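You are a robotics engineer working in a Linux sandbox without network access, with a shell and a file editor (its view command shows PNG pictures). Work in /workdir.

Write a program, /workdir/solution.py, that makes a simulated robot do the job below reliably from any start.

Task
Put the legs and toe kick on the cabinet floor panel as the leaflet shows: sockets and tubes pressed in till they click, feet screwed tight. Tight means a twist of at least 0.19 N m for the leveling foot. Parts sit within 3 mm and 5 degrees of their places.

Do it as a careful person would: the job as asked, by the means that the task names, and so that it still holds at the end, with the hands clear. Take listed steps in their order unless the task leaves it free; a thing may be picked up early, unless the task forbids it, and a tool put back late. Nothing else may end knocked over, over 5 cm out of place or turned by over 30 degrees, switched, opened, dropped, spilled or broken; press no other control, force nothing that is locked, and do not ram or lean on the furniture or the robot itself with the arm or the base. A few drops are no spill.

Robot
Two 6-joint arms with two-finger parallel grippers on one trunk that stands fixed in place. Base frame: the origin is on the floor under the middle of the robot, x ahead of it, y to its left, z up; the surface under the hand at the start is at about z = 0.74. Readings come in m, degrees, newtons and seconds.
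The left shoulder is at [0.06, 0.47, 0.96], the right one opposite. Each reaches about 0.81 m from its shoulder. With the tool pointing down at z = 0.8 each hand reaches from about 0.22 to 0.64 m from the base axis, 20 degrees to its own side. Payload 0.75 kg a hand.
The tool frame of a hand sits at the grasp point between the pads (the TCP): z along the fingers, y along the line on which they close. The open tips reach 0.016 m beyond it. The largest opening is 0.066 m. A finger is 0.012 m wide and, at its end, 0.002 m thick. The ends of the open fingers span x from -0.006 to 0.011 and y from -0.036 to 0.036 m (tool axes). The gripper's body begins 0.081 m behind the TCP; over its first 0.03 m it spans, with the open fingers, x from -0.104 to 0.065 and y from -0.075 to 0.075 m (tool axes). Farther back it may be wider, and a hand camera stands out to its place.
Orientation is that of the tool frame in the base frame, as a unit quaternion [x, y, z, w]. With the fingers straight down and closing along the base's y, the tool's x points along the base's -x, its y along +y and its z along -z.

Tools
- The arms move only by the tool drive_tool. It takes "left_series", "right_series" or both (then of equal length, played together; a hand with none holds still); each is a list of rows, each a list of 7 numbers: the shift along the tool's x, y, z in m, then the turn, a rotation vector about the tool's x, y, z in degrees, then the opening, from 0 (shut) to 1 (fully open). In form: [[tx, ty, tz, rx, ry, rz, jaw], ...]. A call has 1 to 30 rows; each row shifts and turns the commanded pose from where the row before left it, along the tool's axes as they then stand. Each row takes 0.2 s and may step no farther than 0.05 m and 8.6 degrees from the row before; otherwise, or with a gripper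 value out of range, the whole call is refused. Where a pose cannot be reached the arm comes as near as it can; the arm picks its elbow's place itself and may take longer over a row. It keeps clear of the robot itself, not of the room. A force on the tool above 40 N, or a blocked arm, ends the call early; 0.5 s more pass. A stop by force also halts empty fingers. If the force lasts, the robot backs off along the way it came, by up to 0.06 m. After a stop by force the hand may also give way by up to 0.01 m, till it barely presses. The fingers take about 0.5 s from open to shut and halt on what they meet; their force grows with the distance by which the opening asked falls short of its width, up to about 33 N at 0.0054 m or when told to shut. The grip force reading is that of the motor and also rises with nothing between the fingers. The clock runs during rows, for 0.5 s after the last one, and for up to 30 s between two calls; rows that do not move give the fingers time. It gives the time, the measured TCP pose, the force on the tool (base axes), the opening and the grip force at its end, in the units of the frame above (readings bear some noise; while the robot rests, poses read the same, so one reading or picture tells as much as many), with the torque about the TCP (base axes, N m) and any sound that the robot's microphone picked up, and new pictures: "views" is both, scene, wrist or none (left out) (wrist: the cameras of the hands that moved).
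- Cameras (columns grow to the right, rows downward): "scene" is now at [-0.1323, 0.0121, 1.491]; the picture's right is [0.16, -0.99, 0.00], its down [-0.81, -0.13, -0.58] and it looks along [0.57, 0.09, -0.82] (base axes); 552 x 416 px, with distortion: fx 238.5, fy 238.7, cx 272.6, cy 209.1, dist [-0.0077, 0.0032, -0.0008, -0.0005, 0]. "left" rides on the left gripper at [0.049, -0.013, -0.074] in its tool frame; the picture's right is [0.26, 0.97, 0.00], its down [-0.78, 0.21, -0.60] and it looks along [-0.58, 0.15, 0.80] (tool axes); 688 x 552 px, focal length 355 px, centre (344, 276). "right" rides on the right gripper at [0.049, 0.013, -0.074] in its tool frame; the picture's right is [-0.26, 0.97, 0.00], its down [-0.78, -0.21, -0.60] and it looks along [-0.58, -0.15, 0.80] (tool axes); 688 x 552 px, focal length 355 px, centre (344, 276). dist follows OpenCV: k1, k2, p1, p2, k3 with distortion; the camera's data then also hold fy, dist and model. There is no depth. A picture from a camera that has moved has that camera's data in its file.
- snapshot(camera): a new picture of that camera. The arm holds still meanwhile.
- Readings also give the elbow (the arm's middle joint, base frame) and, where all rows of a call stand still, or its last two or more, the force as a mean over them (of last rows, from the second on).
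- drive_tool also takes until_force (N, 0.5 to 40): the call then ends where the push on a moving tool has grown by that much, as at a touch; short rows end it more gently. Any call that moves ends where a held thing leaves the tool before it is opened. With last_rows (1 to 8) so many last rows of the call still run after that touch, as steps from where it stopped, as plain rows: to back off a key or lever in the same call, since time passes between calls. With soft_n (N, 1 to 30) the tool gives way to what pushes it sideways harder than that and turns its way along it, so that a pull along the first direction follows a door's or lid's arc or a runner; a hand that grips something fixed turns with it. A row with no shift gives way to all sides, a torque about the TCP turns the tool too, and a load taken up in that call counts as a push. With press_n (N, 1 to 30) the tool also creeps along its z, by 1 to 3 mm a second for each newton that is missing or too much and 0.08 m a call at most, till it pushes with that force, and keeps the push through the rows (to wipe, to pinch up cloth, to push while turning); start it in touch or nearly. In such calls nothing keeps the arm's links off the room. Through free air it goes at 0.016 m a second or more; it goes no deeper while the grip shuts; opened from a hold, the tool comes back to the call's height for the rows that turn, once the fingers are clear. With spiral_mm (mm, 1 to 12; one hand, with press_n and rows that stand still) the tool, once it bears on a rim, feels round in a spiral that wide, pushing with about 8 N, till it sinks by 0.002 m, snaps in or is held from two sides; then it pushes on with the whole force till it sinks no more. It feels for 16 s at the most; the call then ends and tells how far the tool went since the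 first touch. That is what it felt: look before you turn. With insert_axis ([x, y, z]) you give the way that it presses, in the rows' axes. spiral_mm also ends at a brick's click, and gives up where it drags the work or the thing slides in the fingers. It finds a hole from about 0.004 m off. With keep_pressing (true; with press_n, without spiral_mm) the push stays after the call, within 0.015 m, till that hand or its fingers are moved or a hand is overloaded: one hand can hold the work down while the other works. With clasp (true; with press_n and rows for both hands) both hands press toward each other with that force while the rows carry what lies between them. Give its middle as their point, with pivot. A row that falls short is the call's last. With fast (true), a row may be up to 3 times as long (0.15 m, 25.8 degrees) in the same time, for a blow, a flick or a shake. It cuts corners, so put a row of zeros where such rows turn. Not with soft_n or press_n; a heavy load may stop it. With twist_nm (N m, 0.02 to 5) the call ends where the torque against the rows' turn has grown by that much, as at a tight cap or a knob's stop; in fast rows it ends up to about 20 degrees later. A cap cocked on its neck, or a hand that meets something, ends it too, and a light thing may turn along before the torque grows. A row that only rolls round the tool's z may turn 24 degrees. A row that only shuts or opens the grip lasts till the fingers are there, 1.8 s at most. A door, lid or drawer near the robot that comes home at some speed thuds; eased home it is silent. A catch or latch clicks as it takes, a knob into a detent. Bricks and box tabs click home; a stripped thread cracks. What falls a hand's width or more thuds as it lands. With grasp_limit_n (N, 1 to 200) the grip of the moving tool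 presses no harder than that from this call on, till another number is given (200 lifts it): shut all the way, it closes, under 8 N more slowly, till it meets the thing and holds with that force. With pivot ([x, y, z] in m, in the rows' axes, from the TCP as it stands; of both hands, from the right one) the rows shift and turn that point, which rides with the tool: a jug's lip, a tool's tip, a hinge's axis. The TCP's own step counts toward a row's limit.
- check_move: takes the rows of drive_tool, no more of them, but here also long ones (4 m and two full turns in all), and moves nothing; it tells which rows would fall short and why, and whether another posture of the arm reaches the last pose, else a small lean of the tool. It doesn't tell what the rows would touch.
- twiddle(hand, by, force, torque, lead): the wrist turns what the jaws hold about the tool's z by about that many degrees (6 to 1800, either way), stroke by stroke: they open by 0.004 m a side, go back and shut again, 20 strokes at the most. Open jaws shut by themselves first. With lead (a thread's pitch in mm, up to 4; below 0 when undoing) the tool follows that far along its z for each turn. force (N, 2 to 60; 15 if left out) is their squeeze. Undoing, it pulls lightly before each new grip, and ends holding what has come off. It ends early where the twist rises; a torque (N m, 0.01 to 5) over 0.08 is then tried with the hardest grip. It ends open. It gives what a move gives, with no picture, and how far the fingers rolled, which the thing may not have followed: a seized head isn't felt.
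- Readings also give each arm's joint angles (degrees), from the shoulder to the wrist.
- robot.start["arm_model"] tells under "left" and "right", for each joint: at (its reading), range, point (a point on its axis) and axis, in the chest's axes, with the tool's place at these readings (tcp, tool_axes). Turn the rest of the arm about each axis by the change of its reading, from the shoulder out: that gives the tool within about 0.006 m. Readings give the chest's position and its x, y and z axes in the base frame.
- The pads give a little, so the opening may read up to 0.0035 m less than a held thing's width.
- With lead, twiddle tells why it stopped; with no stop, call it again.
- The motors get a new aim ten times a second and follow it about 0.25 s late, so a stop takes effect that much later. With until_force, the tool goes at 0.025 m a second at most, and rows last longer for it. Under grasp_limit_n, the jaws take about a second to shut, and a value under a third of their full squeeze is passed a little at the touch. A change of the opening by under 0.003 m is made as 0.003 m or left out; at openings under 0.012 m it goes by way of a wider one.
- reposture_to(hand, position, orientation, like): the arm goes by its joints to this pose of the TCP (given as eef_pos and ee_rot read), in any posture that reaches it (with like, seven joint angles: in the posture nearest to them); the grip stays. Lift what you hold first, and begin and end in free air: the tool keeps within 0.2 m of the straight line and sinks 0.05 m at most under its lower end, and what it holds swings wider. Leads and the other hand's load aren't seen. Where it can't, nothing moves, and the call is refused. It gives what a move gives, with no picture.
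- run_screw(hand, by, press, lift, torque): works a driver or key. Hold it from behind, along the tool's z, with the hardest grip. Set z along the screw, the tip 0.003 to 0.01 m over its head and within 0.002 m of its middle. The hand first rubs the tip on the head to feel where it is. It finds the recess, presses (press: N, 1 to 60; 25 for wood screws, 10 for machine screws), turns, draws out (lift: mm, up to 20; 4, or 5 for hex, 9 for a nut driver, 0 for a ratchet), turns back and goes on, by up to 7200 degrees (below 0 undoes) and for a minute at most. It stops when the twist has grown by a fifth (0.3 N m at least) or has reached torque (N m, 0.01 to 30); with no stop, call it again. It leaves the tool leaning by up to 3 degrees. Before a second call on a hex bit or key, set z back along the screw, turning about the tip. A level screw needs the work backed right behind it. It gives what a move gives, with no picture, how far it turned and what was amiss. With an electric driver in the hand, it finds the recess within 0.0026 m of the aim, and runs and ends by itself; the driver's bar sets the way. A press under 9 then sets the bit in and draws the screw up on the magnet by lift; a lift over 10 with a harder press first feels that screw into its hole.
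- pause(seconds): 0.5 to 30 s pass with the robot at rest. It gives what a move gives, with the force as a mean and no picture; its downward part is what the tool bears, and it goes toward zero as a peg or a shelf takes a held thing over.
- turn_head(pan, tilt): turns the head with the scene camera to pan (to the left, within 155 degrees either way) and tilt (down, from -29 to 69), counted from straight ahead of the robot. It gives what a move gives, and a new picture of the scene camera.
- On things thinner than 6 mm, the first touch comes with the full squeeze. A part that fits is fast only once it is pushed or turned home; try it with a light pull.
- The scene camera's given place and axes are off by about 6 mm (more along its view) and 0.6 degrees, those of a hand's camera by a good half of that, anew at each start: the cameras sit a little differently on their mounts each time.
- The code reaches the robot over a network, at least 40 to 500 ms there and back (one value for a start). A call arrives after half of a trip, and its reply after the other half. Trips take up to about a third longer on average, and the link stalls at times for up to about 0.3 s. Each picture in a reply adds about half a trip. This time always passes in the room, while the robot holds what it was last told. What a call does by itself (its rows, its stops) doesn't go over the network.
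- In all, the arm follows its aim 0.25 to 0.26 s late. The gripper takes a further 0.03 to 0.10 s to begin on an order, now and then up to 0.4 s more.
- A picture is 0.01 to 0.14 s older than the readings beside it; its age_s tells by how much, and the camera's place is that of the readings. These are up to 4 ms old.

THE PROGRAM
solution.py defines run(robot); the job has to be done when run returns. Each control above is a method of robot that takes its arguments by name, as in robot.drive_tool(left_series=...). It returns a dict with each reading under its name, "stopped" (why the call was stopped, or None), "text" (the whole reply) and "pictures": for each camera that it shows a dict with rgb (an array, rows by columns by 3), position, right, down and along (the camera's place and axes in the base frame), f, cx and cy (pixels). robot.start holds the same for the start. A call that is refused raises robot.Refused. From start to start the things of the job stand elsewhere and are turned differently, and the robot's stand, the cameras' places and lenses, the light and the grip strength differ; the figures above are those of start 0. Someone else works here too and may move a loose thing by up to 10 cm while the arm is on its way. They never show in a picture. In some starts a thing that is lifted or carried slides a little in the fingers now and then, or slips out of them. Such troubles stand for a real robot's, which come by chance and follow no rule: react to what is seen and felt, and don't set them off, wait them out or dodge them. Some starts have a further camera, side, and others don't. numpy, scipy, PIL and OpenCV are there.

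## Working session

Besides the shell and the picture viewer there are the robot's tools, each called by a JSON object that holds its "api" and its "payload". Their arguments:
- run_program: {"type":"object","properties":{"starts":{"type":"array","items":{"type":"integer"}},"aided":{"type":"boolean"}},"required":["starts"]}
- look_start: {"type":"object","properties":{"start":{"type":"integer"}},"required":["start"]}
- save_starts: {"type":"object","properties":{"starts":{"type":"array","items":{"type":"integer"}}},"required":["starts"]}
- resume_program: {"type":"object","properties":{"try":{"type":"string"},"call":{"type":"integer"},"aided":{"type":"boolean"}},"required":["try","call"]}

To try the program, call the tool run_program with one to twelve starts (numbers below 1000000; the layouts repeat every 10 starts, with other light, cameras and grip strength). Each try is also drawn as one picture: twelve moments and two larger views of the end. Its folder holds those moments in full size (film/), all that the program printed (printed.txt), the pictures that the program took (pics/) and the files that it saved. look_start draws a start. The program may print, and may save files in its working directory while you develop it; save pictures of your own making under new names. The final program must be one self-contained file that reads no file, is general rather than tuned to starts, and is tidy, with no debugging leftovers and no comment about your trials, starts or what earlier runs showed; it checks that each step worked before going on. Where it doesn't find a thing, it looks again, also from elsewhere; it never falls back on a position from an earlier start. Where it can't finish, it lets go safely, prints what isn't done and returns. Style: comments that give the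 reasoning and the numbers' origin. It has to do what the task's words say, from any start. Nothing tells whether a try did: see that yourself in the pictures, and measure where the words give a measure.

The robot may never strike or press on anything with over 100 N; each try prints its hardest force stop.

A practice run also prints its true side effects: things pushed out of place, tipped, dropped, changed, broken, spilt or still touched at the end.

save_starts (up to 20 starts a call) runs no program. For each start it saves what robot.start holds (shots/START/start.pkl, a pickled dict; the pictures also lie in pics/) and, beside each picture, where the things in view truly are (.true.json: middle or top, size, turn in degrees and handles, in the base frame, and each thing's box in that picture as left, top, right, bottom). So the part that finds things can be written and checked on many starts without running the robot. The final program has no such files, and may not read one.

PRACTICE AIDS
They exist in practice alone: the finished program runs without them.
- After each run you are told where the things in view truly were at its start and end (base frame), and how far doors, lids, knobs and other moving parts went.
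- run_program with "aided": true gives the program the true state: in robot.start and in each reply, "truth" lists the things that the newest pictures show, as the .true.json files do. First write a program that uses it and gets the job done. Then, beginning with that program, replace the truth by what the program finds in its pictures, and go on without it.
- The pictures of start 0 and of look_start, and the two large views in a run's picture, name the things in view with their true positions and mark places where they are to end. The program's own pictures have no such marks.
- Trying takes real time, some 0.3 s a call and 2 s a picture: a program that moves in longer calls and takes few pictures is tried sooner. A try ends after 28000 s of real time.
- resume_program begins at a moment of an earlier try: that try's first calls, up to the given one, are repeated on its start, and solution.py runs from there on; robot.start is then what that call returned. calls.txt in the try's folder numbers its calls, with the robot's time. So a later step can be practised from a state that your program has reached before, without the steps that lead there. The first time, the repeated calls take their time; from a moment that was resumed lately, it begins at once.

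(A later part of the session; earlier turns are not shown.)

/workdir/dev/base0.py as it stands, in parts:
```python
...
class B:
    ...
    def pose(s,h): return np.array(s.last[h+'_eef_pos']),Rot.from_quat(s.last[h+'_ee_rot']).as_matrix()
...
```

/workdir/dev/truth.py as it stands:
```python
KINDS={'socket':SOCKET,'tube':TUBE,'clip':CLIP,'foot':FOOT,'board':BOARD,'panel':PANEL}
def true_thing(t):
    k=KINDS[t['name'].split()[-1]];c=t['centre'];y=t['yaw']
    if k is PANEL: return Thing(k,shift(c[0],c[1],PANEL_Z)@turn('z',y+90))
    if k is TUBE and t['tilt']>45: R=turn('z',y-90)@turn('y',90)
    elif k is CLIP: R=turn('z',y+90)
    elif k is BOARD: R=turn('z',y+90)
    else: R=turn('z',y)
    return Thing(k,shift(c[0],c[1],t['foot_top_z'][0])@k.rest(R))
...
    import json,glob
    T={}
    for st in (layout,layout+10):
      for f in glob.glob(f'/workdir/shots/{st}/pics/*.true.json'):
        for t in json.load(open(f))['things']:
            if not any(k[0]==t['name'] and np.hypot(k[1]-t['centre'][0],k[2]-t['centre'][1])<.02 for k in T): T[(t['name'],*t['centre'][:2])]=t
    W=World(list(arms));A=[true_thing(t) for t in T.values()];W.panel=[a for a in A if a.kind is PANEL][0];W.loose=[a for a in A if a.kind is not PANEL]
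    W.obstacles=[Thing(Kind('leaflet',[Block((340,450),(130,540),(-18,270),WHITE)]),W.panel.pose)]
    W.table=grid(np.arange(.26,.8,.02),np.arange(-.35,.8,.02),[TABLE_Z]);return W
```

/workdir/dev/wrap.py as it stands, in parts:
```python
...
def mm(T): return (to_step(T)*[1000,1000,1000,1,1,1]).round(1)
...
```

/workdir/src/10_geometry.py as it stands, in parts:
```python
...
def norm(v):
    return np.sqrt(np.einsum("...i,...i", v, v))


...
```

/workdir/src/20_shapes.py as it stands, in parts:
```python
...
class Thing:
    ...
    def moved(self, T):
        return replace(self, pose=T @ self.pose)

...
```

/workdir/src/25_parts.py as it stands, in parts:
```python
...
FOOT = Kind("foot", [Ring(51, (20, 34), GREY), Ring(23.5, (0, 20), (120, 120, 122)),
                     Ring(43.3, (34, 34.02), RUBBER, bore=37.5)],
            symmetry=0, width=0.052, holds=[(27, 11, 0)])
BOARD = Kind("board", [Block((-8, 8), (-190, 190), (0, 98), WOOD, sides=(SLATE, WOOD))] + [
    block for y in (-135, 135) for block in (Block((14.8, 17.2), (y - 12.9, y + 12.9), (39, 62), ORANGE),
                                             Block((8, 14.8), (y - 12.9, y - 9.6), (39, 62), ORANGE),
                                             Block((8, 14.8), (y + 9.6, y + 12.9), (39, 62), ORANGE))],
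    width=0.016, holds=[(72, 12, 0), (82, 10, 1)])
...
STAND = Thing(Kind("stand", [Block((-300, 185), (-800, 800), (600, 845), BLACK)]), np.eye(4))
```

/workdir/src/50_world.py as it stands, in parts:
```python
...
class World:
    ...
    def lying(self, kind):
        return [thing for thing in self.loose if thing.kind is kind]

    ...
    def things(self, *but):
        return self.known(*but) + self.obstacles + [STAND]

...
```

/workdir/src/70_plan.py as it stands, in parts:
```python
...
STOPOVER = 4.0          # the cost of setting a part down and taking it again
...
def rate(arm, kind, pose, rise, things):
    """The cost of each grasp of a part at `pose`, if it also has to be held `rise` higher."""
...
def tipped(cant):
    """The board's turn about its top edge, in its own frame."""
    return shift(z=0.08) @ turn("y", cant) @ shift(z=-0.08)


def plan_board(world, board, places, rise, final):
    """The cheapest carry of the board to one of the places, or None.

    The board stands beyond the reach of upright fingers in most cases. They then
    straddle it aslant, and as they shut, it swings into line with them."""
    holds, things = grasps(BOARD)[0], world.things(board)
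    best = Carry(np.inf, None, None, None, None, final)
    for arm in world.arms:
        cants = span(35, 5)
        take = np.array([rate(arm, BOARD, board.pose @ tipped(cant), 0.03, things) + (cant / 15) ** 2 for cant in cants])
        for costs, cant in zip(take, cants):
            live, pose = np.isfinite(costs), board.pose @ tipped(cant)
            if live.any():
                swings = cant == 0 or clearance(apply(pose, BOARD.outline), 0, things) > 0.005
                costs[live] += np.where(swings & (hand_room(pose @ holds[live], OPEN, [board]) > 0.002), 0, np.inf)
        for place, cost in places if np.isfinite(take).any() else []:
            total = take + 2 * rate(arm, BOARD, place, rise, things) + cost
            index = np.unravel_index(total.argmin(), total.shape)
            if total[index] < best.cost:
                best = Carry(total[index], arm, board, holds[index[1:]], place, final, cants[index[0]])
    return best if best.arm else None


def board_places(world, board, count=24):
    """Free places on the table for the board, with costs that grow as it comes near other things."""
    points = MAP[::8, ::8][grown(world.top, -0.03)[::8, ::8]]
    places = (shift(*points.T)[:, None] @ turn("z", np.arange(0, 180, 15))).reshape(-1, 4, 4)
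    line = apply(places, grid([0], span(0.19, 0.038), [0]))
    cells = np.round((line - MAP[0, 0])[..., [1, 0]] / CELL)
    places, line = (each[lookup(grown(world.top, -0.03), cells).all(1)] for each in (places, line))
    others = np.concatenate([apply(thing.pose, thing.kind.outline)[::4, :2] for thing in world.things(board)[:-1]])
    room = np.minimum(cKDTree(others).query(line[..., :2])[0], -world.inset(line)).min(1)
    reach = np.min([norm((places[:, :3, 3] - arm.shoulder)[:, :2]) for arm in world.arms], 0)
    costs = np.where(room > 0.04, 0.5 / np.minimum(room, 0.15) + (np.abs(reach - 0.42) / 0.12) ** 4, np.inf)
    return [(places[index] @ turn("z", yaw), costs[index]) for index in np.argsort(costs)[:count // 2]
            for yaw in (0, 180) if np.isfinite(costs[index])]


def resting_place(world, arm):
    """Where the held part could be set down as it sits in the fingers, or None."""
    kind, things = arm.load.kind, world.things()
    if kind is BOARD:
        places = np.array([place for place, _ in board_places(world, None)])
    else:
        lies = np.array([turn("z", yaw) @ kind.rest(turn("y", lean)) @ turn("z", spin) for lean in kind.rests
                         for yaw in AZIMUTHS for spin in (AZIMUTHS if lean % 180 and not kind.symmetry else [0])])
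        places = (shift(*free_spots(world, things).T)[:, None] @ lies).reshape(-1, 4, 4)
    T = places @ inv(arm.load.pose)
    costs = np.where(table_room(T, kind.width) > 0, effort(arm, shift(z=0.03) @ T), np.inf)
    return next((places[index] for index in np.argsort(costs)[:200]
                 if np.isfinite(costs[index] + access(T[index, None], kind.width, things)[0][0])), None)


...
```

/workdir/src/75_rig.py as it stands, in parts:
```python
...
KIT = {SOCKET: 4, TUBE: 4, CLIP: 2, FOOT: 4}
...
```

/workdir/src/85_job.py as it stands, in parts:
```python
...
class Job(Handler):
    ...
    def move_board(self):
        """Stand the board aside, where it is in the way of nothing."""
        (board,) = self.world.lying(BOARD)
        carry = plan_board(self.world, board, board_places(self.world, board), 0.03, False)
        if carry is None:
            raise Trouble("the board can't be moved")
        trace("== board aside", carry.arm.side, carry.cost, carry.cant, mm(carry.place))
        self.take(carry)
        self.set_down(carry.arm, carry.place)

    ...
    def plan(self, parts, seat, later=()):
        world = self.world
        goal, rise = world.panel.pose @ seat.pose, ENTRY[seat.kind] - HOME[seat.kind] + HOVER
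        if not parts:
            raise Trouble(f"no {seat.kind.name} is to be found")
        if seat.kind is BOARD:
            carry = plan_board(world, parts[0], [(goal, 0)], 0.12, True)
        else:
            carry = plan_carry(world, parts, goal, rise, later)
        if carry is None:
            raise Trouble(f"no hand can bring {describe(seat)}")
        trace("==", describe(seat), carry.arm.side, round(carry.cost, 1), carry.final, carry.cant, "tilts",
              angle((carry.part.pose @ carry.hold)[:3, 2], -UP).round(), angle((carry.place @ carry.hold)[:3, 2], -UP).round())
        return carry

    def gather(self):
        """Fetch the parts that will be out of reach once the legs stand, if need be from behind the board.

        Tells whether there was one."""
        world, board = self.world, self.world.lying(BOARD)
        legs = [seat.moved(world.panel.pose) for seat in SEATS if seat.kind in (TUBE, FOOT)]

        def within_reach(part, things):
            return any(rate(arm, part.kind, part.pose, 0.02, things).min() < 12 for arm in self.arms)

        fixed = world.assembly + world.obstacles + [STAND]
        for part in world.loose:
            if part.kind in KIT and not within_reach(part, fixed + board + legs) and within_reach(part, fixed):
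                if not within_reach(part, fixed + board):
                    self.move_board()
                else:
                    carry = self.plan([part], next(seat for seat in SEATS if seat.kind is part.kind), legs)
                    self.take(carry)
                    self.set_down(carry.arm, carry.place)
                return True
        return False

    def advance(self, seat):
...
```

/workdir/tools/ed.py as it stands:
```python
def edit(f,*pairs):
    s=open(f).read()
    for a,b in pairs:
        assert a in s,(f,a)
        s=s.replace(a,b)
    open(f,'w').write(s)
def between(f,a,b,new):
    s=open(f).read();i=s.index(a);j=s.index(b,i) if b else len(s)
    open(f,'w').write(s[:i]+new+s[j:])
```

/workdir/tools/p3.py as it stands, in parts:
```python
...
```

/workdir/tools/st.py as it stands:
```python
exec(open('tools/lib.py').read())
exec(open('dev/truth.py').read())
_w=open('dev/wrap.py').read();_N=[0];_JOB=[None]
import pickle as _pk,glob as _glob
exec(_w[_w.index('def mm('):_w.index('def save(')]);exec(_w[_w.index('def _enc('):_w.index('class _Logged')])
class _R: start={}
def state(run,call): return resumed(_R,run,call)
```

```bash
        """One more move toward this seat's part being done. Tells whether it is."""
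        world, arm = self.world, None
        if len(world.fitted) == self.done:
            if seat is SEATS[KIT[SOCKET]] and self.gather():
                return False
            carry = self.plan(world.lying(seat.kind), seat)
            self.clicked = False
            self.take(carry)
            if not carry.final:
                self.set_down(carry.arm, carry.place)
                return False
            self.install(carry, seat)
            arm = carry.arm
        return self.finish(seat, arm)

    def begin(self):
        world = self.world
        self.get_bearings()
        self.survey()
        # Parts are set down only among the places where things lay at first: that is table for sure.
        corners = np.concatenate([apply(thing.pose, thing.kind.corners) for thing in world.known()])
        seen = np.zeros(IN_REACH.shape, bool)
        seen[tuple(np.round((corners - MAP[0, 0])[:, :2] / CELL).astype(int).T)] = True
        world.table = MAP[::5, ::5][(grown(hull(seen), -0.02) & grown(world.top, -0.04))[::5, ::5]]

    def work(self):
        errors = (Trouble, self.link.robot.Refused)
        moves, muddled = 0, False
        while self.done < len(SEATS) and moves < 20:
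            seat, moves = SEATS[self.done], moves + 1
            try:
                if muddled:
                    for arm in self.arms:
                        self.clear_off(arm)
                    self.survey()
                muddled = False
                checkpoint(self)
                if self.advance(seat):
                    if seat.kind is not CLIP:
                        self.world.fitted[-1] = replace(seat)
                    self.done, moves = self.done + 1, 0
                    trace("DONE", describe(seat))
            except errors as trouble:
                print(f"While fitting {describe(seat)}: {trouble}")
                trace("TROUBLE", trouble)
                muddled = True
E
python3 - <<'E'
exec(open('tools/ed.py').read())
edit('src/40_arm.py',('''    @property
    def held(self):''','''    @property
    def holds(self):
        """The pads give, so the gap reads up to 3.5 mm under the load's width."""
        return self.load is not None and -0.006 < self.gap - self.load.kind.width < 0.003

    @property
    def held(self):'''))
E
rm src/80_job.py
cat > tools/ex.sh <<'E'
#!/bin/bash
cd /workdir; cat src/[0-8]*.py dev/truth.py "$1" dev/wrap.py > solution.py; python3 -m py_compile solution.py
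E
python3 - <<'E'
exec(open('/workdir/tools/ed.py').read())
edit('/workdir/dev/truth.py',('def true_world(layout):','def true_world(layout,arms=()):'),('W=World();','W=World(list(arms));'))
edit('/workdir/tools/s3.py',('W=World();','W=World([]);'))
edit('/workdir/dev/wrap.py',("in('Job','World','Thing','Kind','Block','Ring','Arm'): return ('@o',type(o).__name__,{k:_enc(v) for k,v in vars(o).items()})","in('Job','World','Thing','Kind','Block','Ring','Arm'): return ('@o',type(o).__name__,{k:_enc(v) for k,v in vars(o).items() if not(isinstance(o,World) and k=='arms')})"),
("_JOB[0]=J;_N[0]=call","_JOB[0]=J;_N[0]=call;J.world.arms=J.arms"),
("    else: P(*w)","    else: P(*w)\ndef stop_at(n):\n    global SEATS\n    SEATS=SEATS[:n]"),
("others=[t for t in J.world.known() if not any(t is x or (t.kind is x.kind and np.allclose(t.pose,x.pose)) for x in th)]","others=[t for t in J.world.known() if not any(t is x or (t.kind is x.kind and norm(t.middle-x.middle)<.012) for x in th)]"))
E
cat > tools/p3.py <<'E'
exec(open('tools/st.py').read())
def trace(*w): print('   ',*w)
def job(lay):
    S=pickle.load(open(f'shots/{lay}/start.pkl','rb'));R=type('R',(),dict(start=S,Refused=KeyError))();J=Job(R);W=J.world=true_world(lay,J.arms)
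    L=load(f'015_start{lay}');J.link.readings.update(L[-1][2]);p=pic(L[-1][2],'scene');v=View(p,camera_pose(p));T=find_panel(v,[]);v.pose=W.panel.pose@inv(T)@v.pose;find_room(v,W)
    corners = np.concatenate([apply(thing.pose, thing.kind.corners) for thing in W.known()]);seen = np.zeros(IN_REACH.shape, bool)
    seen[tuple(np.round((corners - MAP[0, 0])[:, :2] / CELL).astype(int).T)] = True
    W.table = MAP[::5, ::5][(grown(hull(seen), -0.02) & grown(W.top, -0.04))[::5, ::5]]
    def take(c): W.loose.remove(c.part);J.c=c;J.n+=1
    J.take=take;J.set_down=lambda a,p:W.loose.append(replace(J.c.part,pose=p));J.install=lambda c,s:W.fitted.append(replace(s));J.n=0
    def finish(s,a):
        if s.kind is FOOT: print('    strokes',[(len(t),l) for t,l in [screw_stroke(W,a,W.panel.pose@s.pose) for a in J.arms]])
        return True
    J.finish=finish;return J
def checkpoint(J): pass
if __name__=='__main__':
  for lay in map(int,sys.argv[1:]):
    t=time.time();J=job(lay);print('LAYOUT',lay)
    try:
        while J.done<15: J.done+=J.advance(SEATS[J.done])
    except Trouble as e: print('FAIL',e)
    print('carries',J.n,'%.0fs'%(time.time()-t))
E
python3 tools/p3.py 0 1 2 3 4 > /tmp/a.txt 2>&1 & python3 tools/p3.py 5 6 7 8 9 > /tmp/b.txt 2>&1; wait; cat /tmp/a.txt /tmp/b.txt | grep -E "LAYOUT|FAIL|carries|board|Error|File|strokes" | cut -c1-150 | tr '\n' '|' | sed 's/|LAYOUT/\nLAYOUT/g; s/  */ /g; s/ strokes //g'
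```

```text
LAYOUT 0|FAIL the board can't be moved|carries 4 2s
LAYOUT 1|[(19, -15), (0, 0)]|[(33, 0), (0, 0)]|[(33, 0), (17, -15)]|[(33, 0), (0, 0)]| == the board left 3.2 True -20 tilts 10.0 10.0|carries 19 6s
LAYOUT 2|[(13, -25), (15, -25)]|[(33, 0), (0, 0)]|[(33, 0), (33, 0)]|[(33, 0), (0, 0)]| == the board left 0.9 True -5 tilts 10.0 10.0|carries 20 7s
LAYOUT 3|[(33, 0), (0, 0)]|[(33, 0), (0, 0)]|[(33, 0), (16, -25)]|[(33, 0), (0, 0)]| == the board left 3.5 True -20 tilts 10.0 10.0|carries 20 11s
LAYOUT 4|[(33, 0), (0, 0)]|[(33, 0), (0, 0)]|[(33, 0), (15, -25)]|[(33, 0), (0, 0)]| == the board left 4.9 True 25 tilts 10.0 10.0|carries 20 6s
LAYOUT 5| == board aside left 7.5517064768701525 -15 [420. 592. 740. 0. 0. -45.]|[(10, -32), (17, -25)]|[(33, 0), (0, 0)]|[(19, -15), (33, 0)]|[(33, 0), (0, 0)]| == the board left 0.6 True 0 tilts 0.0 0.0|carries 21 7s
LAYOUT 6|[(15, -25), (10, -25)]|[(33, 0), (0, 0)]|[(33, 0), (33, 0)]|[(33, 0), (0, 0)]| == the board left 8.8 True 25 tilts 20.0 20.0|carries 19 6s
LAYOUT 7|[(19, -15), (0, 0)]|[(33, 0), (0, 0)]|[(33, 0), (17, -15)]|[(33, 0), (0, 0)]| == the board left 7.0 True -25 tilts 20.0 20.0|carries 19 5s
LAYOUT 8|FAIL no hand can bring the tube at the front left|carries 9 5s
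LAYOUT 9|FAIL the board can't be moved|carries 4 1s|
```

```bash
cd /workdir && cat > tools/p4.py <<'E'
__name__='x';exec(open('tools/p3.py').read())
trace=lambda *w:None
for lay in (0,9,8):
    J=job(lay);W=J.world
    while J.done<4: J.done+=J.advance(SEATS[J.done])
    b=W.lying(BOARD)[0];PL=board_places(W,b);print(lay,len(PL),[(mm(p)[[0,1,5]].tolist(),round(c,1),round(min(rate(a,BOARD,p,.03,W.things(b)).min() for a in J.arms),1)) for p,c in PL[:24:4]])
    print(' take',[[round(rate(a,BOARD,b.pose@tipped(c),.03,W.things(b)).min(),1) for c in (-20,-10,0,10)] for a in J.arms])
    legs = [seat.moved(W.panel.pose) for seat in SEATS if seat.kind in (TUBE, FOOT)];fixed=W.assembly+W.obstacles+[STAND]
    for p in W.loose:
        if p.kind in KIT:
            r=[round(min(rate(a,p.kind,p.pose,.02,th).min() for a in J.arms),1) for th in (fixed+[b]+legs,fixed+[b],fixed,[])]
            if r[0]>4: print('  ',p.kind.name,p.middle,r)
E
python3 tools/p4.py 2>&1 | sed 's/np.float64//g'
```

```text
0 24 [([452.0, -336.0, 105.0], (3.3), (0.0)), ([516.0, -368.0, 90.0], (3.4), (0.0)), ([516.0, -336.0, 105.0], (3.4), (0.0)), ([548.0, -368.0, 90.0], (3.5), (0.0)), ([548.0, -336.0, 105.0], (3.6), (0.0)), ([516.0, -304.0, 105.0], (3.8), (0.0))]
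 take [[(0.4), (0.2), (0.1), (0.2)], [(inf), (inf), (inf), (inf)]]
   tube [0.618  0.068  0.7558] [(inf), (inf), (2.7), (2.7)]
   tube [ 0.628  -0.092   0.7558] [(6.1), (6.1), (6.1), (6.1)]
9 24 [([516.0, -304.0, 75.0], (3.4), (0.0)), ([484.0, -272.0, 75.0], (3.9), (0.0)), ([452.0, -240.0, 60.0], (4.2), (0.1)), ([484.0, -272.0, 90.0], (4.3), (0.0)), ([580.0, -304.0, 90.0], (4.6), (0.0)), ([452.0, -240.0, 75.0], (4.7), (0.1))]
 take [[(0.4), (0.2), (0.1), (0.2)], [(inf), (inf), (inf), (inf)]]
   tube [0.669  0.045  0.7558] [(inf), (inf), (15.5), (15.5)]
   foot [0.627 0.126 0.757] [(inf), (inf), (1.5), (1.5)]
8 24 [([516.0, -496.0, 90.0], (3.8), (0.0)), ([580.0, -496.0, 90.0], (4.3), (0.0)), ([420.0, 720.0, 105.0], (4.8), (0.0)), ([516.0, -464.0, 90.0], (5.1), (0.0)), ([548.0, -464.0, 90.0], (5.2), (0.0)), ([452.0, -464.0, 75.0], (5.2), (0.0))]
 take [[(0.4), (0.2), (0.2), (0.7)], [(inf), (inf), (inf), (inf)]]
   tube [0.664  0.066  0.7558] [(inf), (inf), (13.4), (13.4)]
```

```bash
cd /workdir && python3 - <<'E'
exec(open('tools/ed.py').read())
edit('src/70_plan.py',('def board_places(world, board, count=24):','def board_places(world, arm, board=None, count=24):'),
('''    reach = np.min([norm((places[:, :3, 3] - arm.shoulder)[:, :2]) for arm in world.arms], 0)
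''','''    reach = norm((places[:, :3, 3] - arm.shoulder)[:, :2])
'''),('board_places(world, None)','board_places(world, arm)'),
('''def plan_board(world, board, places, rise, final):
    """The cheapest carry of the board to one of the places, or None.
''','''def plan_board(world, board, goal=None):
    """The cheapest carry of the board to the pose `goal`, or else to a free place; None if there is none.
'''),('None, None, final)\n    for arm in world.arms:\n        cants','None, None, goal is not None)\n    for arm in world.arms:\n        cants'),
('''        for place, cost in places if np.isfinite(take).any() else []:
            total = take + 2 * rate(arm, BOARD, place, rise, things) + cost
''','''        if np.isinf(take).all():
            continue
        for place, cost in [(goal, 0)] if best.final else board_places(world, arm, board):
            total = take + 2 * rate(arm, BOARD, place, 0.12, things) + cost
'''),('place, final, cants[index[0]])','place, best.final, cants[index[0]])'))
edit('src/85_job.py',('plan_board(self.world, board, board_places(self.world, board), 0.03, False)','plan_board(self.world, board)'),('plan_board(world, parts[0], [(goal, 0)], 0.12, True)','plan_board(world, parts[0], goal)'))
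between('src/85_job.py','        def within_reach','                    self.move_board()','''        def cost(part, things):
            things = things + world.assembly + world.obstacles + [STAND]
            return min(rate(arm, part.kind, part.pose, 0.02, things).min() for arm in self.arms)

        for part in world.loose:
            bearable = cost(part, []) + STOPOVER if part.kind in KIT else np.inf
            if np.isfinite(bearable) and cost(part, board + legs) > bearable:
                if cost(part, board) > bearable:
''')
E
python3 tools/p3.py 0 1 2 3 4 > /tmp/a.txt 2>&1 & python3 tools/p3.py 5 6 7 8 9 > /tmp/b.txt 2>&1; wait; cat /tmp/a.txt /tmp/b.txt | grep -E "LAYOUT|FAIL|carries|aside|Error|File" | cut -c1-150 | tr '\n' '|' | sed 's/|LAYOUT/\nLAYOUT/g; s/  */ /g'; sed -n '/LAYOUT 8/,/carries/p' /tmp/b.txt | grep == | cut -c1-100; sed -n '/LAYOUT 9/,/carries/p' /tmp/b.txt | grep == | cut -c1-100
```

```text
LAYOUT 0| == board aside left 4.4004150004791835 0 [388. 752. 740. 0. 0. 135.]|carries 18 6s
LAYOUT 1|carries 19 5s
LAYOUT 2|carries 20 7s
LAYOUT 3|carries 20 10s
LAYOUT 4|carries 20 6s
LAYOUT 5| == board aside left 7.5517064768701525 -15 [420. 592. 740. 0. 0. -45.]|carries 21 6s
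LAYOUT 6|carries 19 6s
LAYOUT 7|carries 21 7s
LAYOUT 8| == board aside left 5.063767371935529 -5 [420. 720. 740. 0. 0. 105.]|carries 20 7s
LAYOUT 9| == board aside left 5.512099739247302 0 [324. 816. 740. 0. 0. 150.]|FAIL no hand can bring the tube at the front left|carries 10 6s|    == the socket at the rear right left 1.6 True 0.0 tilts 10.0 10.0
    == the socket at the rear left left 1.0 True 0.0 tilts 0.0 0.0
    == the socket at the front right left 1.0 True 0.0 tilts 0.0 0.0
    == the socket at the front left left 1.2 True 0.0 tilts 0.0 0.0
    == board aside left 5.063767371935529 -5 [420. 720. 740.   0.   0. 105.]
    == the tube at the rear right right 10.2 True 0.0 tilts 40.0 50.0
    == the tube at the rear left right 11.7 False 0.0 tilts 0.0 0.0
    == the tube at the rear left left 7.5 True 0.0 tilts 40.0 50.0
    == the tube at the front right right 12.0 False 0.0 tilts 30.0 60.0
    == the tube at the front right right 0.0 True 0.0 tilts 0.0 0.0
    == the tube at the front left left 32.5 False 0.0 tilts 46.0 18.0
    == the tube at the front left left 5.7 True 0.0 tilts 50.0 40.0
    == the clip at the front right left 0.4 True 0.0 tilts 0.0 0.0
    == the clip at the front left left 2.0 True 0.0 tilts 10.0 10.0
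    == the foot at the rear right right 1.1 True 0.0 tilts 20.0 20.0
    == the foot at the rear left left 2.4 True 0.0 tilts 20.0 20.0
    == the foot at the front right right 0.0 True 0.0 tilts 0.0 0.0
    == the foot at the front left right 4.9 False 0.0 tilts 0.0 0.0
    == the foot at the front left left 0.9 True 0.0 tilts 10.0 10.0
    == the board left 0.1 True 0 tilts 0.0 0.0
    == the socket at the rear right left 1.0 True 0.0 tilts 0.0 0.0
    == the socket at the rear left left 1.0 True 0.0 tilts 0.0 0.0
    == the socket at the front right left 1.0 True 0.0 tilts 0.0 0.0
    == the socket at the front left left 1.5 True 0.0 tilts 10.0 10.0
    == board aside left 5.512099739247302 0 [324. 816. 740.   0.   0. 150.]
    == the tube at the rear right left 7.2 True 0.0 tilts 40.0 50.0
    == the tube at the rear left right 9.6 False 0.0 tilts 40.0 50.0
    == the tube at the rear left left 0.0 True 0.0 tilts 0.0 0.0
    == the tube at the front right right 12.7 False 0.0 tilts 30.0 60.0
    == the tube at the front right left 0.0 True 0.0 tilts 0.0 0.0
```

```bash
cd /workdir && wc -l src/*.py && ls dev tools && cat tools/ex.sh
```

```text
  202 src/10_geometry.py
  139 src/20_shapes.py
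   28 src/25_parts.py
  207 src/30_vision.py
  206 src/40_arm.py
  124 src/50_world.py
  205 src/60_find.py
  237 src/70_plan.py
  174 src/75_rig.py
  104 src/80_hand.py
  356 src/85_job.py
 1982 total
dev:
base0.py
ex1.py
ex10.py
ex11.py
ex2.py
ex3.py
ex4.py
ex5.py
ex6.py
ex7.py
ex8.py
ex9.py
ex_common.py
kin0.py
truth.py
wrap.py

tools:
aim.py
calib1.py
calib2.py
calib3.py
calib4.py
calib5.py
ed.py
ex.sh
fric.py
jr.py
lay.py
lib.py
mont.py
p1.py
p2.py
p3.py
p4.py
play.py
play2.py
s1.py
s2.py
s3.py
s4.py
s5.py
s6.py
st.py
stiff.py
t1.py
t2.py
t3.py
t4.py
t5.py
t6.py
t7.py
t8.py
t9.py
#!/bin/bash
cd /workdir; cat src/[0-8]*.py dev/truth.py "$1" dev/wrap.py > solution.py; python3 -m py_compile solution.py
```

```bash
cd /workdir && cat src/10_geometry.py src/20_shapes.py src/25_parts.py
```

```text
from dataclasses import dataclass, replace
from functools import lru_cache, reduce

import cv2
import numpy as np
from scipy import ndimage
from scipy.optimize import least_squares
from scipy.spatial import cKDTree
from scipy.spatial.transform import Rotation

MM = 0.001
UP = np.array([0.0, 0.0, 1.0])
TABLE_Z = 0.74


def trace(*words):
    """Stands in for the development log."""


# ---------------------------------------------------------------------------
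# Poses: 4 x 4 matrices, or stacks of them. Lengths in m, angles in degrees.
# ---------------------------------------------------------------------------

def shift(x=0.0, y=0.0, z=0.0):
    x, y, z = np.broadcast_arrays(x, y, z)
    T = np.tile(np.eye(4), x.shape + (1, 1))
    T[..., 0, 3], T[..., 1, 3], T[..., 2, 3] = x, y, z
    return T


def turn(axis, degrees):
    a = np.radians(degrees)
    i, j = {"x": (1, 2), "y": (2, 0), "z": (0, 1)}[axis]
    T = np.tile(np.eye(4), np.shape(a) + (1, 1))
    T[..., i, i] = T[..., j, j] = np.cos(a)
    T[..., j, i], T[..., i, j] = np.sin(a), -np.sin(a)
    return T


def from_step(step):
    """The pose of a step: a shift and a rotation vector, as in a row."""
    step = np.asarray(step, float)
    T = shift(step[..., 0], step[..., 1], step[..., 2])
    T[..., :3, :3] = Rotation.from_rotvec(step[..., 3:], degrees=True).as_matrix()
    return T


def to_step(T):
    return np.concatenate([T[..., :3, 3], Rotation.from_matrix(T[..., :3, :3]).as_rotvec(degrees=True)], -1)


def inv(T):
    return np.linalg.inv(T)


def apply(T, points):
    return points @ np.swapaxes(T[..., :3, :3], -1, -2) + T[..., None, :3, 3]


def norm(v):
    return np.sqrt(np.einsum("...i,...i", v, v))


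def unit(v):
    return v / np.maximum(norm(v), 1e-12)[..., None]


def angle(a, b):
    return np.degrees(np.arccos(np.clip(np.sum(unit(a) * unit(b), -1), -1, 1)))


def heading(v):
    return np.degrees(np.arctan2(v[..., 1], v[..., 0]))


def wrap(degrees, period=360):
    return (degrees + period / 2) % period - period / 2


def at(T):
    """A frame with the origin of T and the base's axes."""
    return shift(T[..., 0, 3], T[..., 1, 3], T[..., 2, 3])


def grid(*axes):
    return np.stack(np.meshgrid(*axes, indexing="ij"), -1).reshape(-1, len(axes))


def span(half, step):
    n = int(round(half / step))
    return np.arange(-n, n + 1) * step


# ---------------------------------------------------------------------------
# The arms
# ---------------------------------------------------------------------------

# Link lengths, as robot.start["arm_model"] gives them.
UPPER_ARM = (0.06, 0.0, 0.30)
FOREARM = 0.30
HAND = 0.1997
DOWN = turn("y", 180)


class Kinematics:
    """One arm's joints, and where its tool and camera truly are.

    The readings are off by the joints' zero errors, the links' sag, the base's
    seat and the camera's mount. `errors` holds these 21 numbers; they are
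    fitted to pictures of the panel at each start."""

    # Their usual sizes: zeros (degrees), sag of joints 2 to 5 (degrees at full
    # lever), base shift (m) and tilt, camera shift (m) and turn.
    SPREAD = np.array([1.0, 0.5, 0.5, 3, 3, 3, 0.2, 0.2, 0.2, 0.2, 0.01, 0.01, 0.001, 0.3, 0.3,
                       0.003, 0.003, 0.004, 0.25, 0.25, 0.25])

    def __init__(self, side, start):
        self.side = side
        model = start["arm_model"][side]
        self.shoulder = np.add(start["chest position"], model["point"][1])
        # The left arm counts its three roll joints the other way round.
        sign = 1 if side == "right" else -1
        self.signs = np.array([sign, 1, 1, sign, 1, sign])
        self.limits = np.delete(np.array(model["range"]), 2, 0)
        self.errors = np.zeros(21)
        self.mount = inv(self.read_pose(start)) @ camera_pose(start["pictures"][side])

    def read_joints(self, reply):
        return np.delete(reply[self.side + "_joint angles"], 2) * self.signs

    def read_pose(self, reply):
        T = shift(*reply[self.side + "_eef_pos"])
        T[:3, :3] = Rotation.from_quat(reply[self.side + "_ee_rot"]).as_matrix()
        return T

    def links(self, q):
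        """The frames of elbow, wrist and tool of a faultless arm."""
        upper = shift(*self.shoulder) @ turn("z", q[..., 0]) @ turn("y", q[..., 1])
        elbow = upper @ shift(*UPPER_ARM) @ turn("y", q[..., 2])
        wrist = elbow @ shift(z=FOREARM) @ turn("z", q[..., 3])
        return elbow, wrist, wrist @ turn("y", q[..., 4]) @ turn("z", q[..., 5]) @ shift(z=HAND)

    def levers(self, q):
        """How strongly the links' weight turns each joint, in lengths of a link."""
        _, wrist, tool = self.links(q)
        weight = np.cross(tool[..., :3, 2], -UP)
        fore = np.sin(np.radians(q[..., 1] + q[..., 2]))
        return np.stack([0 * fore, np.sin(np.radians(q[..., 1])) + fore, fore, np.sum(weight * wrist[..., :3, 2], -1),
                         np.sum(weight * wrist[..., :3, 1], -1), 0 * fore], -1)

    def jacobian(self, q):
        """Shift (m) and turn (radians) of the tool for a radian of each joint."""
        moved, here = self.links(q + 0.01 * np.eye(6))[2], self.links(q)[2]
        shifts, turns = (moved - here)[:, :3, 3], np.radians(to_step(moved @ inv(here))[:, 3:])
        return np.hstack([shifts, turns]).T / np.radians(0.01)

    def _joint_errors(self, q):
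        return self.errors[:6] + self.levers(q) * [0, *self.errors[6:10], 0]

    def _seat(self):
        return shift(*self.shoulder) @ from_step([*self.errors[10:15], 0]) @ shift(*-self.shoulder)

    def tool(self, q):
        """The true pose of the tool at these readings of the joints."""
        return self._seat() @ self.links(q + self._joint_errors(q))[2]

    def tool_at(self, reply):
        """The joints are read to 0.1 degrees; the TCP's reading is finer."""
        q = self.read_joints(reply)
        return shift(*(self.read_pose(reply) - self.links(q)[2])[:3, 3]) @ self.tool(q)

    def camera(self):
        return from_step(self.errors[15:]) @ self.mount

    def solve(self, T):
        """Joint angles of a faultless arm, elbow up; NaN out of reach."""
        w = T[..., :3, 3] - HAND * T[..., :3, 2] - self.shoulder
        upper, crook = np.hypot(UPPER_ARM[0], UPPER_ARM[2]), np.arctan2(UPPER_ARM[0], UPPER_ARM[2])
        c = (norm(w) ** 2 - upper ** 2 - FOREARM ** 2) / (2 * upper * FOREARM)
        bend = np.arccos(np.where(np.abs(c) < 1, c, np.nan))
        lean = np.arctan2(norm(w[..., :2]), w[..., 2]) - np.arctan2(FOREARM * np.sin(bend), upper + FOREARM * c)
        q1, q2, q3 = heading(w), np.degrees(lean - crook), np.degrees(bend + crook)
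        M = turn("y", -q2 - q3) @ turn("z", -q1) @ T
        return np.stack([q1, q2, q3, heading(M[..., :2, 2]), angle(M[..., :3, 2], UP),
                         180 - heading(M[..., 2, :2]) % 360], -1)

    def joints(self, T):
        """The readings of the joints at which the tool truly has the pose T."""
        q = self.solve(inv(self._seat()) @ T)
        return q - self._joint_errors(q - self.errors[:6])

    def slack(self, q):
        """Degrees left to the nearest limit, stretched elbow or straight wrist."""
        low, high = self.limits.T.copy()
        low[2:5], high[3] = (22, -125, 12), 125
        return np.nan_to_num(np.minimum(q - low, high - q).min(-1), nan=-90)


def camera_pose(picture):
    T = shift(*picture["position"])
    T[:3, :3] = Rotation.from_matrix(np.stack([picture[k] for k in ("right", "down", "along")], 1)).as_matrix()
    return T


# ---------------------------------------------------------------------------
# Shapes: every thing is a few blocks and rings along its own z
# ---------------------------------------------------------------------------

# Colours of faces that look up, in middling light.
WOOD, WHITE, BLUE = (200, 165, 118), (222, 218, 215), (72, 110, 180)
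BLACK, HOLE, SLATE = (62, 60, 61), (80, 70, 60), (95, 90, 96)
ORANGE, GREY, RUBBER = (235, 120, 45), (170, 168, 172), (70, 68, 68)


class Block:
    def __init__(self, x, y, z, colour, sides=None):
        """Extents in mm. `sides` are the colours of the x and y faces."""
        self.low, self.high = np.array([x, y, z], float).T * MM
        self.colours = np.array([*(sides or (colour, colour)), colour], float)

    def hit(self, eye, rays):
        """Where rays enter: distance (inf for a miss), normal and colour."""
        rays = np.where(np.abs(rays) < 1e-9, 1e-9, rays)
        a, b = (self.low - eye) / rays, (self.high - eye) / rays
        near, far = np.minimum(a, b), np.maximum(a, b).min(1)
        face, t = near.argmax(1), near.max(1)
        return np.where((t < far) & (t > 0), t, np.inf), -np.eye(3)[face] * np.sign(rays), self.colours[face]

    def edges(self, eye, step):
        """Points on the edges, and the edges' directions there."""
        for axis in range(3):
            n = int((self.high - self.low)[axis] / step)
            values = [[low, high] for low, high in zip(self.low, self.high)]
            values[axis] = np.linspace(self.low[axis], self.high[axis], n + 2)[1:-1]
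            points = grid(*values)
            yield points, np.tile(np.eye(3)[axis], (len(points), 1))

    def distance(self, points):
        return outside(np.maximum(self.low - points, points - self.high))


class Ring:
    def __init__(self, diameter, z, colour, bore=0.0, centre=(0, 0)):
        """Sizes in mm; with no bore it is a cylinder."""
        self.radius, self.bore = diameter * MM / 2, bore * MM / 2
        self.centre = np.array([*centre, 0.0]) * MM
        self.low = self.centre + [-self.radius, -self.radius, z[0] * MM]
        self.high = self.centre + [self.radius, self.radius, z[1] * MM]
        self.colour = np.array(colour, float)

    def hit(self, eye, rays):
        eye = eye - self.centre
        a, b = np.sum(rays[:, :2] ** 2, 1) + 1e-12, rays[:, :2] @ eye[:2]

        def crossings(radius):
            d = b * b - a * (eye[:2] @ eye[:2] - radius ** 2)
            half = np.where(d > 0, np.sqrt(np.abs(d)), -np.inf)
            return (-b - half) / a, (-b + half) / a

        rise = np.where(np.abs(rays[:, 2]) < 1e-9, 1e-9, rays[:, 2])
        ends = np.sort([(self.low[2] - eye[2]) / rise, (self.high[2] - eye[2]) / rise], 0)
        enter, leave = crossings(self.radius)
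        t, wall = np.maximum(enter, ends[0]), (enter > ends[0]) * 1.0
        if self.bore:
            into, out = crossings(self.bore)
            hollow = (into < t) & (t < out)
            t, wall = np.where(hollow, out, t), np.where(hollow, -1.0, wall)
        met = (t < np.minimum(leave, ends[1])) & (t > 0)
        normal = unit((eye + np.where(met, t, 0)[:, None] * rays) * [1, 1, 0]) * wall[:, None]
        normal[:, 2] = (wall == 0) * -np.sign(rise)
        return np.where(met, t, np.inf), normal, np.tile(self.colour, (len(t), 1))

    def edges(self, eye, step):
        for radius in filter(None, (self.radius, self.bore)):
            a = np.linspace(0, 2 * np.pi, max(8, int(2 * np.pi * radius / step)), endpoint=False)
            out = np.stack([np.cos(a), np.sin(a), 0 * a], 1)
            for z in (self.low[2], self.high[2]):
                yield self.centre + radius * out + z * UP, np.cross(UP, out)
        eye = eye - self.centre
        if norm(eye[:2]) > self.radius:
            z = np.linspace(self.low[2], self.high[2], int((self.high - self.low)[2] / step) + 2)[1:-1]
            for side in (-1, 1):
                a = np.arctan2(eye[1], eye[0]) + side * np.arccos(self.radius / norm(eye[:2]))
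                foot = self.centre + self.radius * np.array([np.cos(a), np.sin(a), 0])
                yield foot + z[:, None] * UP, np.tile(UP, (len(z), 1))

    def distance(self, points):
        r, z = norm(points[..., :2] - self.centre[:2]), points[..., 2]
        return outside(np.stack([r - self.radius, np.maximum(self.low[2] - z, z - self.high[2])], -1))


def outside(excess):
    """Signed distance to a shape, from the excess over its bounds along each axis."""
    return norm(np.maximum(excess, 0)) + np.minimum(reduce(np.maximum, excess.T), 0)


@dataclass(eq=False)
class Kind:
    name: str
    solids: list
    symmetry: int = 360     # degrees about z after which it looks the same; 0 if round
    width: float = 0.0      # between the pads (m)
    holds: tuple = ()       # where the pads meet it: height and the fingertips' lead (mm), and a cost
    rests: tuple = (0,)     # its lean about y (degrees) in each pose in which it can lie

    def __post_init__(self):
        low, high = np.min([s.low for s in self.solids], 0), np.max([s.high for s in self.solids], 0)
        self.middle, self.radius = (low + high) / 2, norm(high - low) / 2
        self.corners = grid(*zip(low, high))
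        self.bulk = [s for s in self.solids if s.high[2] - s.low[2] > MM]      # without the prints
        self.outline = np.concatenate([points for s in self.bulk for points, _ in s.edges(np.array([1.0, 0, 0]), 0.012)])

    def rest(self, rotation):
        """Turned so, with its middle over the origin and its lowest point at z = 0."""
        x, y, _ = apply(rotation, self.middle[None])[0]
        return shift(-x, -y, -apply(rotation, self.outline)[:, 2].min()) @ rotation

    def lies(self):
        """Its poses at rest, 15 degrees apart where they look different."""
        return [turn("z", yaw) @ self.rest(turn("y", lean)) for lean in self.rests
                for yaw in range(0, 360 if lean % 180 else self.symmetry or 1, 15)]


@dataclass(eq=False)
class Thing:
    kind: Kind
    pose: np.ndarray
    evidence: float = 0.0   # that a tube's ends are the right way round

    @property
    def middle(self):
        return apply(self.pose, self.kind.middle[None])[0]

    def moved(self, T):
        return replace(self, pose=T @ self.pose)

    def settled(self, move, eye):
        """After a move that was seen from `eye`, but still at rest: at the same height and lean."""
        ray = self.moved(move).middle - eye
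        middle = eye + ray * (self.middle[2] - eye[2]) / ray[2]
        return self.moved(shift(*middle) @ turn("z", heading(move[:3, 0])) @ shift(*-self.middle))


# The kit, measured in pictures (mm). Each part's frame has z along the leg.
LEGS = [(-66, -135), (-66, 135), (82, -135), (82, 135)]     # the front pair first
PEGS = grid([-19, 19], [-19, 19])
EDGING = (150, 125, 90)
PANEL = Kind("panel", [Block((-130, 130), (-190, 190), (-18, 0), WHITE, sides=(EDGING, EDGING)),
                       Block((-85, -61), (-50, 50), (0, 0.02), BLUE)]
             + [Ring(9.5, (0, 0.02), HOLE, centre=peg + leg) for leg in LEGS for peg in PEGS])
SOCKET = Kind("socket", [Block((-27.7, 27.7), (-27.7, 27.7), (10, 15), BLACK), Ring(41.6, (15, 38.8), BLACK, bore=32.7)]
              + [Ring(9, (0, 10), BLACK, centre=peg) for peg in PEGS],
              symmetry=90, width=0.042, holds=[(28, 10, 0)])
TUBE = Kind("tube", [Ring(31.6, (0, 61), BLACK), Ring(31.6, (61, 85), BLACK, bore=25)],
            symmetry=0, width=0.032, holds=[(62, 12, 0), (42, 12, 0.5), (23, 12, 1), (42, 4, 4), (42, 1, 9)], rests=(0, 90))
CLIP = Kind("clip", [Ring(43.4, (0, 15.5), ORANGE, bore=33.2), Block((-33.3, -20), (-7.6, 7.6), (0, 7.5), ORANGE),
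                     Block((-37, -33.3), (-7.8, 7.8), (0, 33.7), ORANGE)],
            width=0.044, holds=[(9, 6, 0)])
FOOT = Kind("foot", [Ring(51, (20, 34), GREY), Ring(23.5, (0, 20), (120, 120, 122)),
                     Ring(43.3, (34, 34.02), RUBBER, bore=37.5)],
            symmetry=0, width=0.052, holds=[(27, 11, 0)])
BOARD = Kind("board", [Block((-8, 8), (-190, 190), (0, 98), WOOD, sides=(SLATE, WOOD))] + [
    block for y in (-135, 135) for block in (Block((14.8, 17.2), (y - 12.9, y + 12.9), (39, 62), ORANGE),
                                             Block((8, 14.8), (y - 12.9, y - 9.6), (39, 62), ORANGE),
                                             Block((8, 14.8), (y + 9.6, y + 12.9), (39, 62), ORANGE))],
    width=0.016, holds=[(72, 12, 0), (82, 10, 1)])
PANEL_Z = TABLE_Z + 0.018
# The robot keeps its hands this far from its own stand (check_move shows it).
STAND = Thing(Kind("stand", [Block((-300, 185), (-800, 800), (600, 845), BLACK)]), np.eye(4))
```

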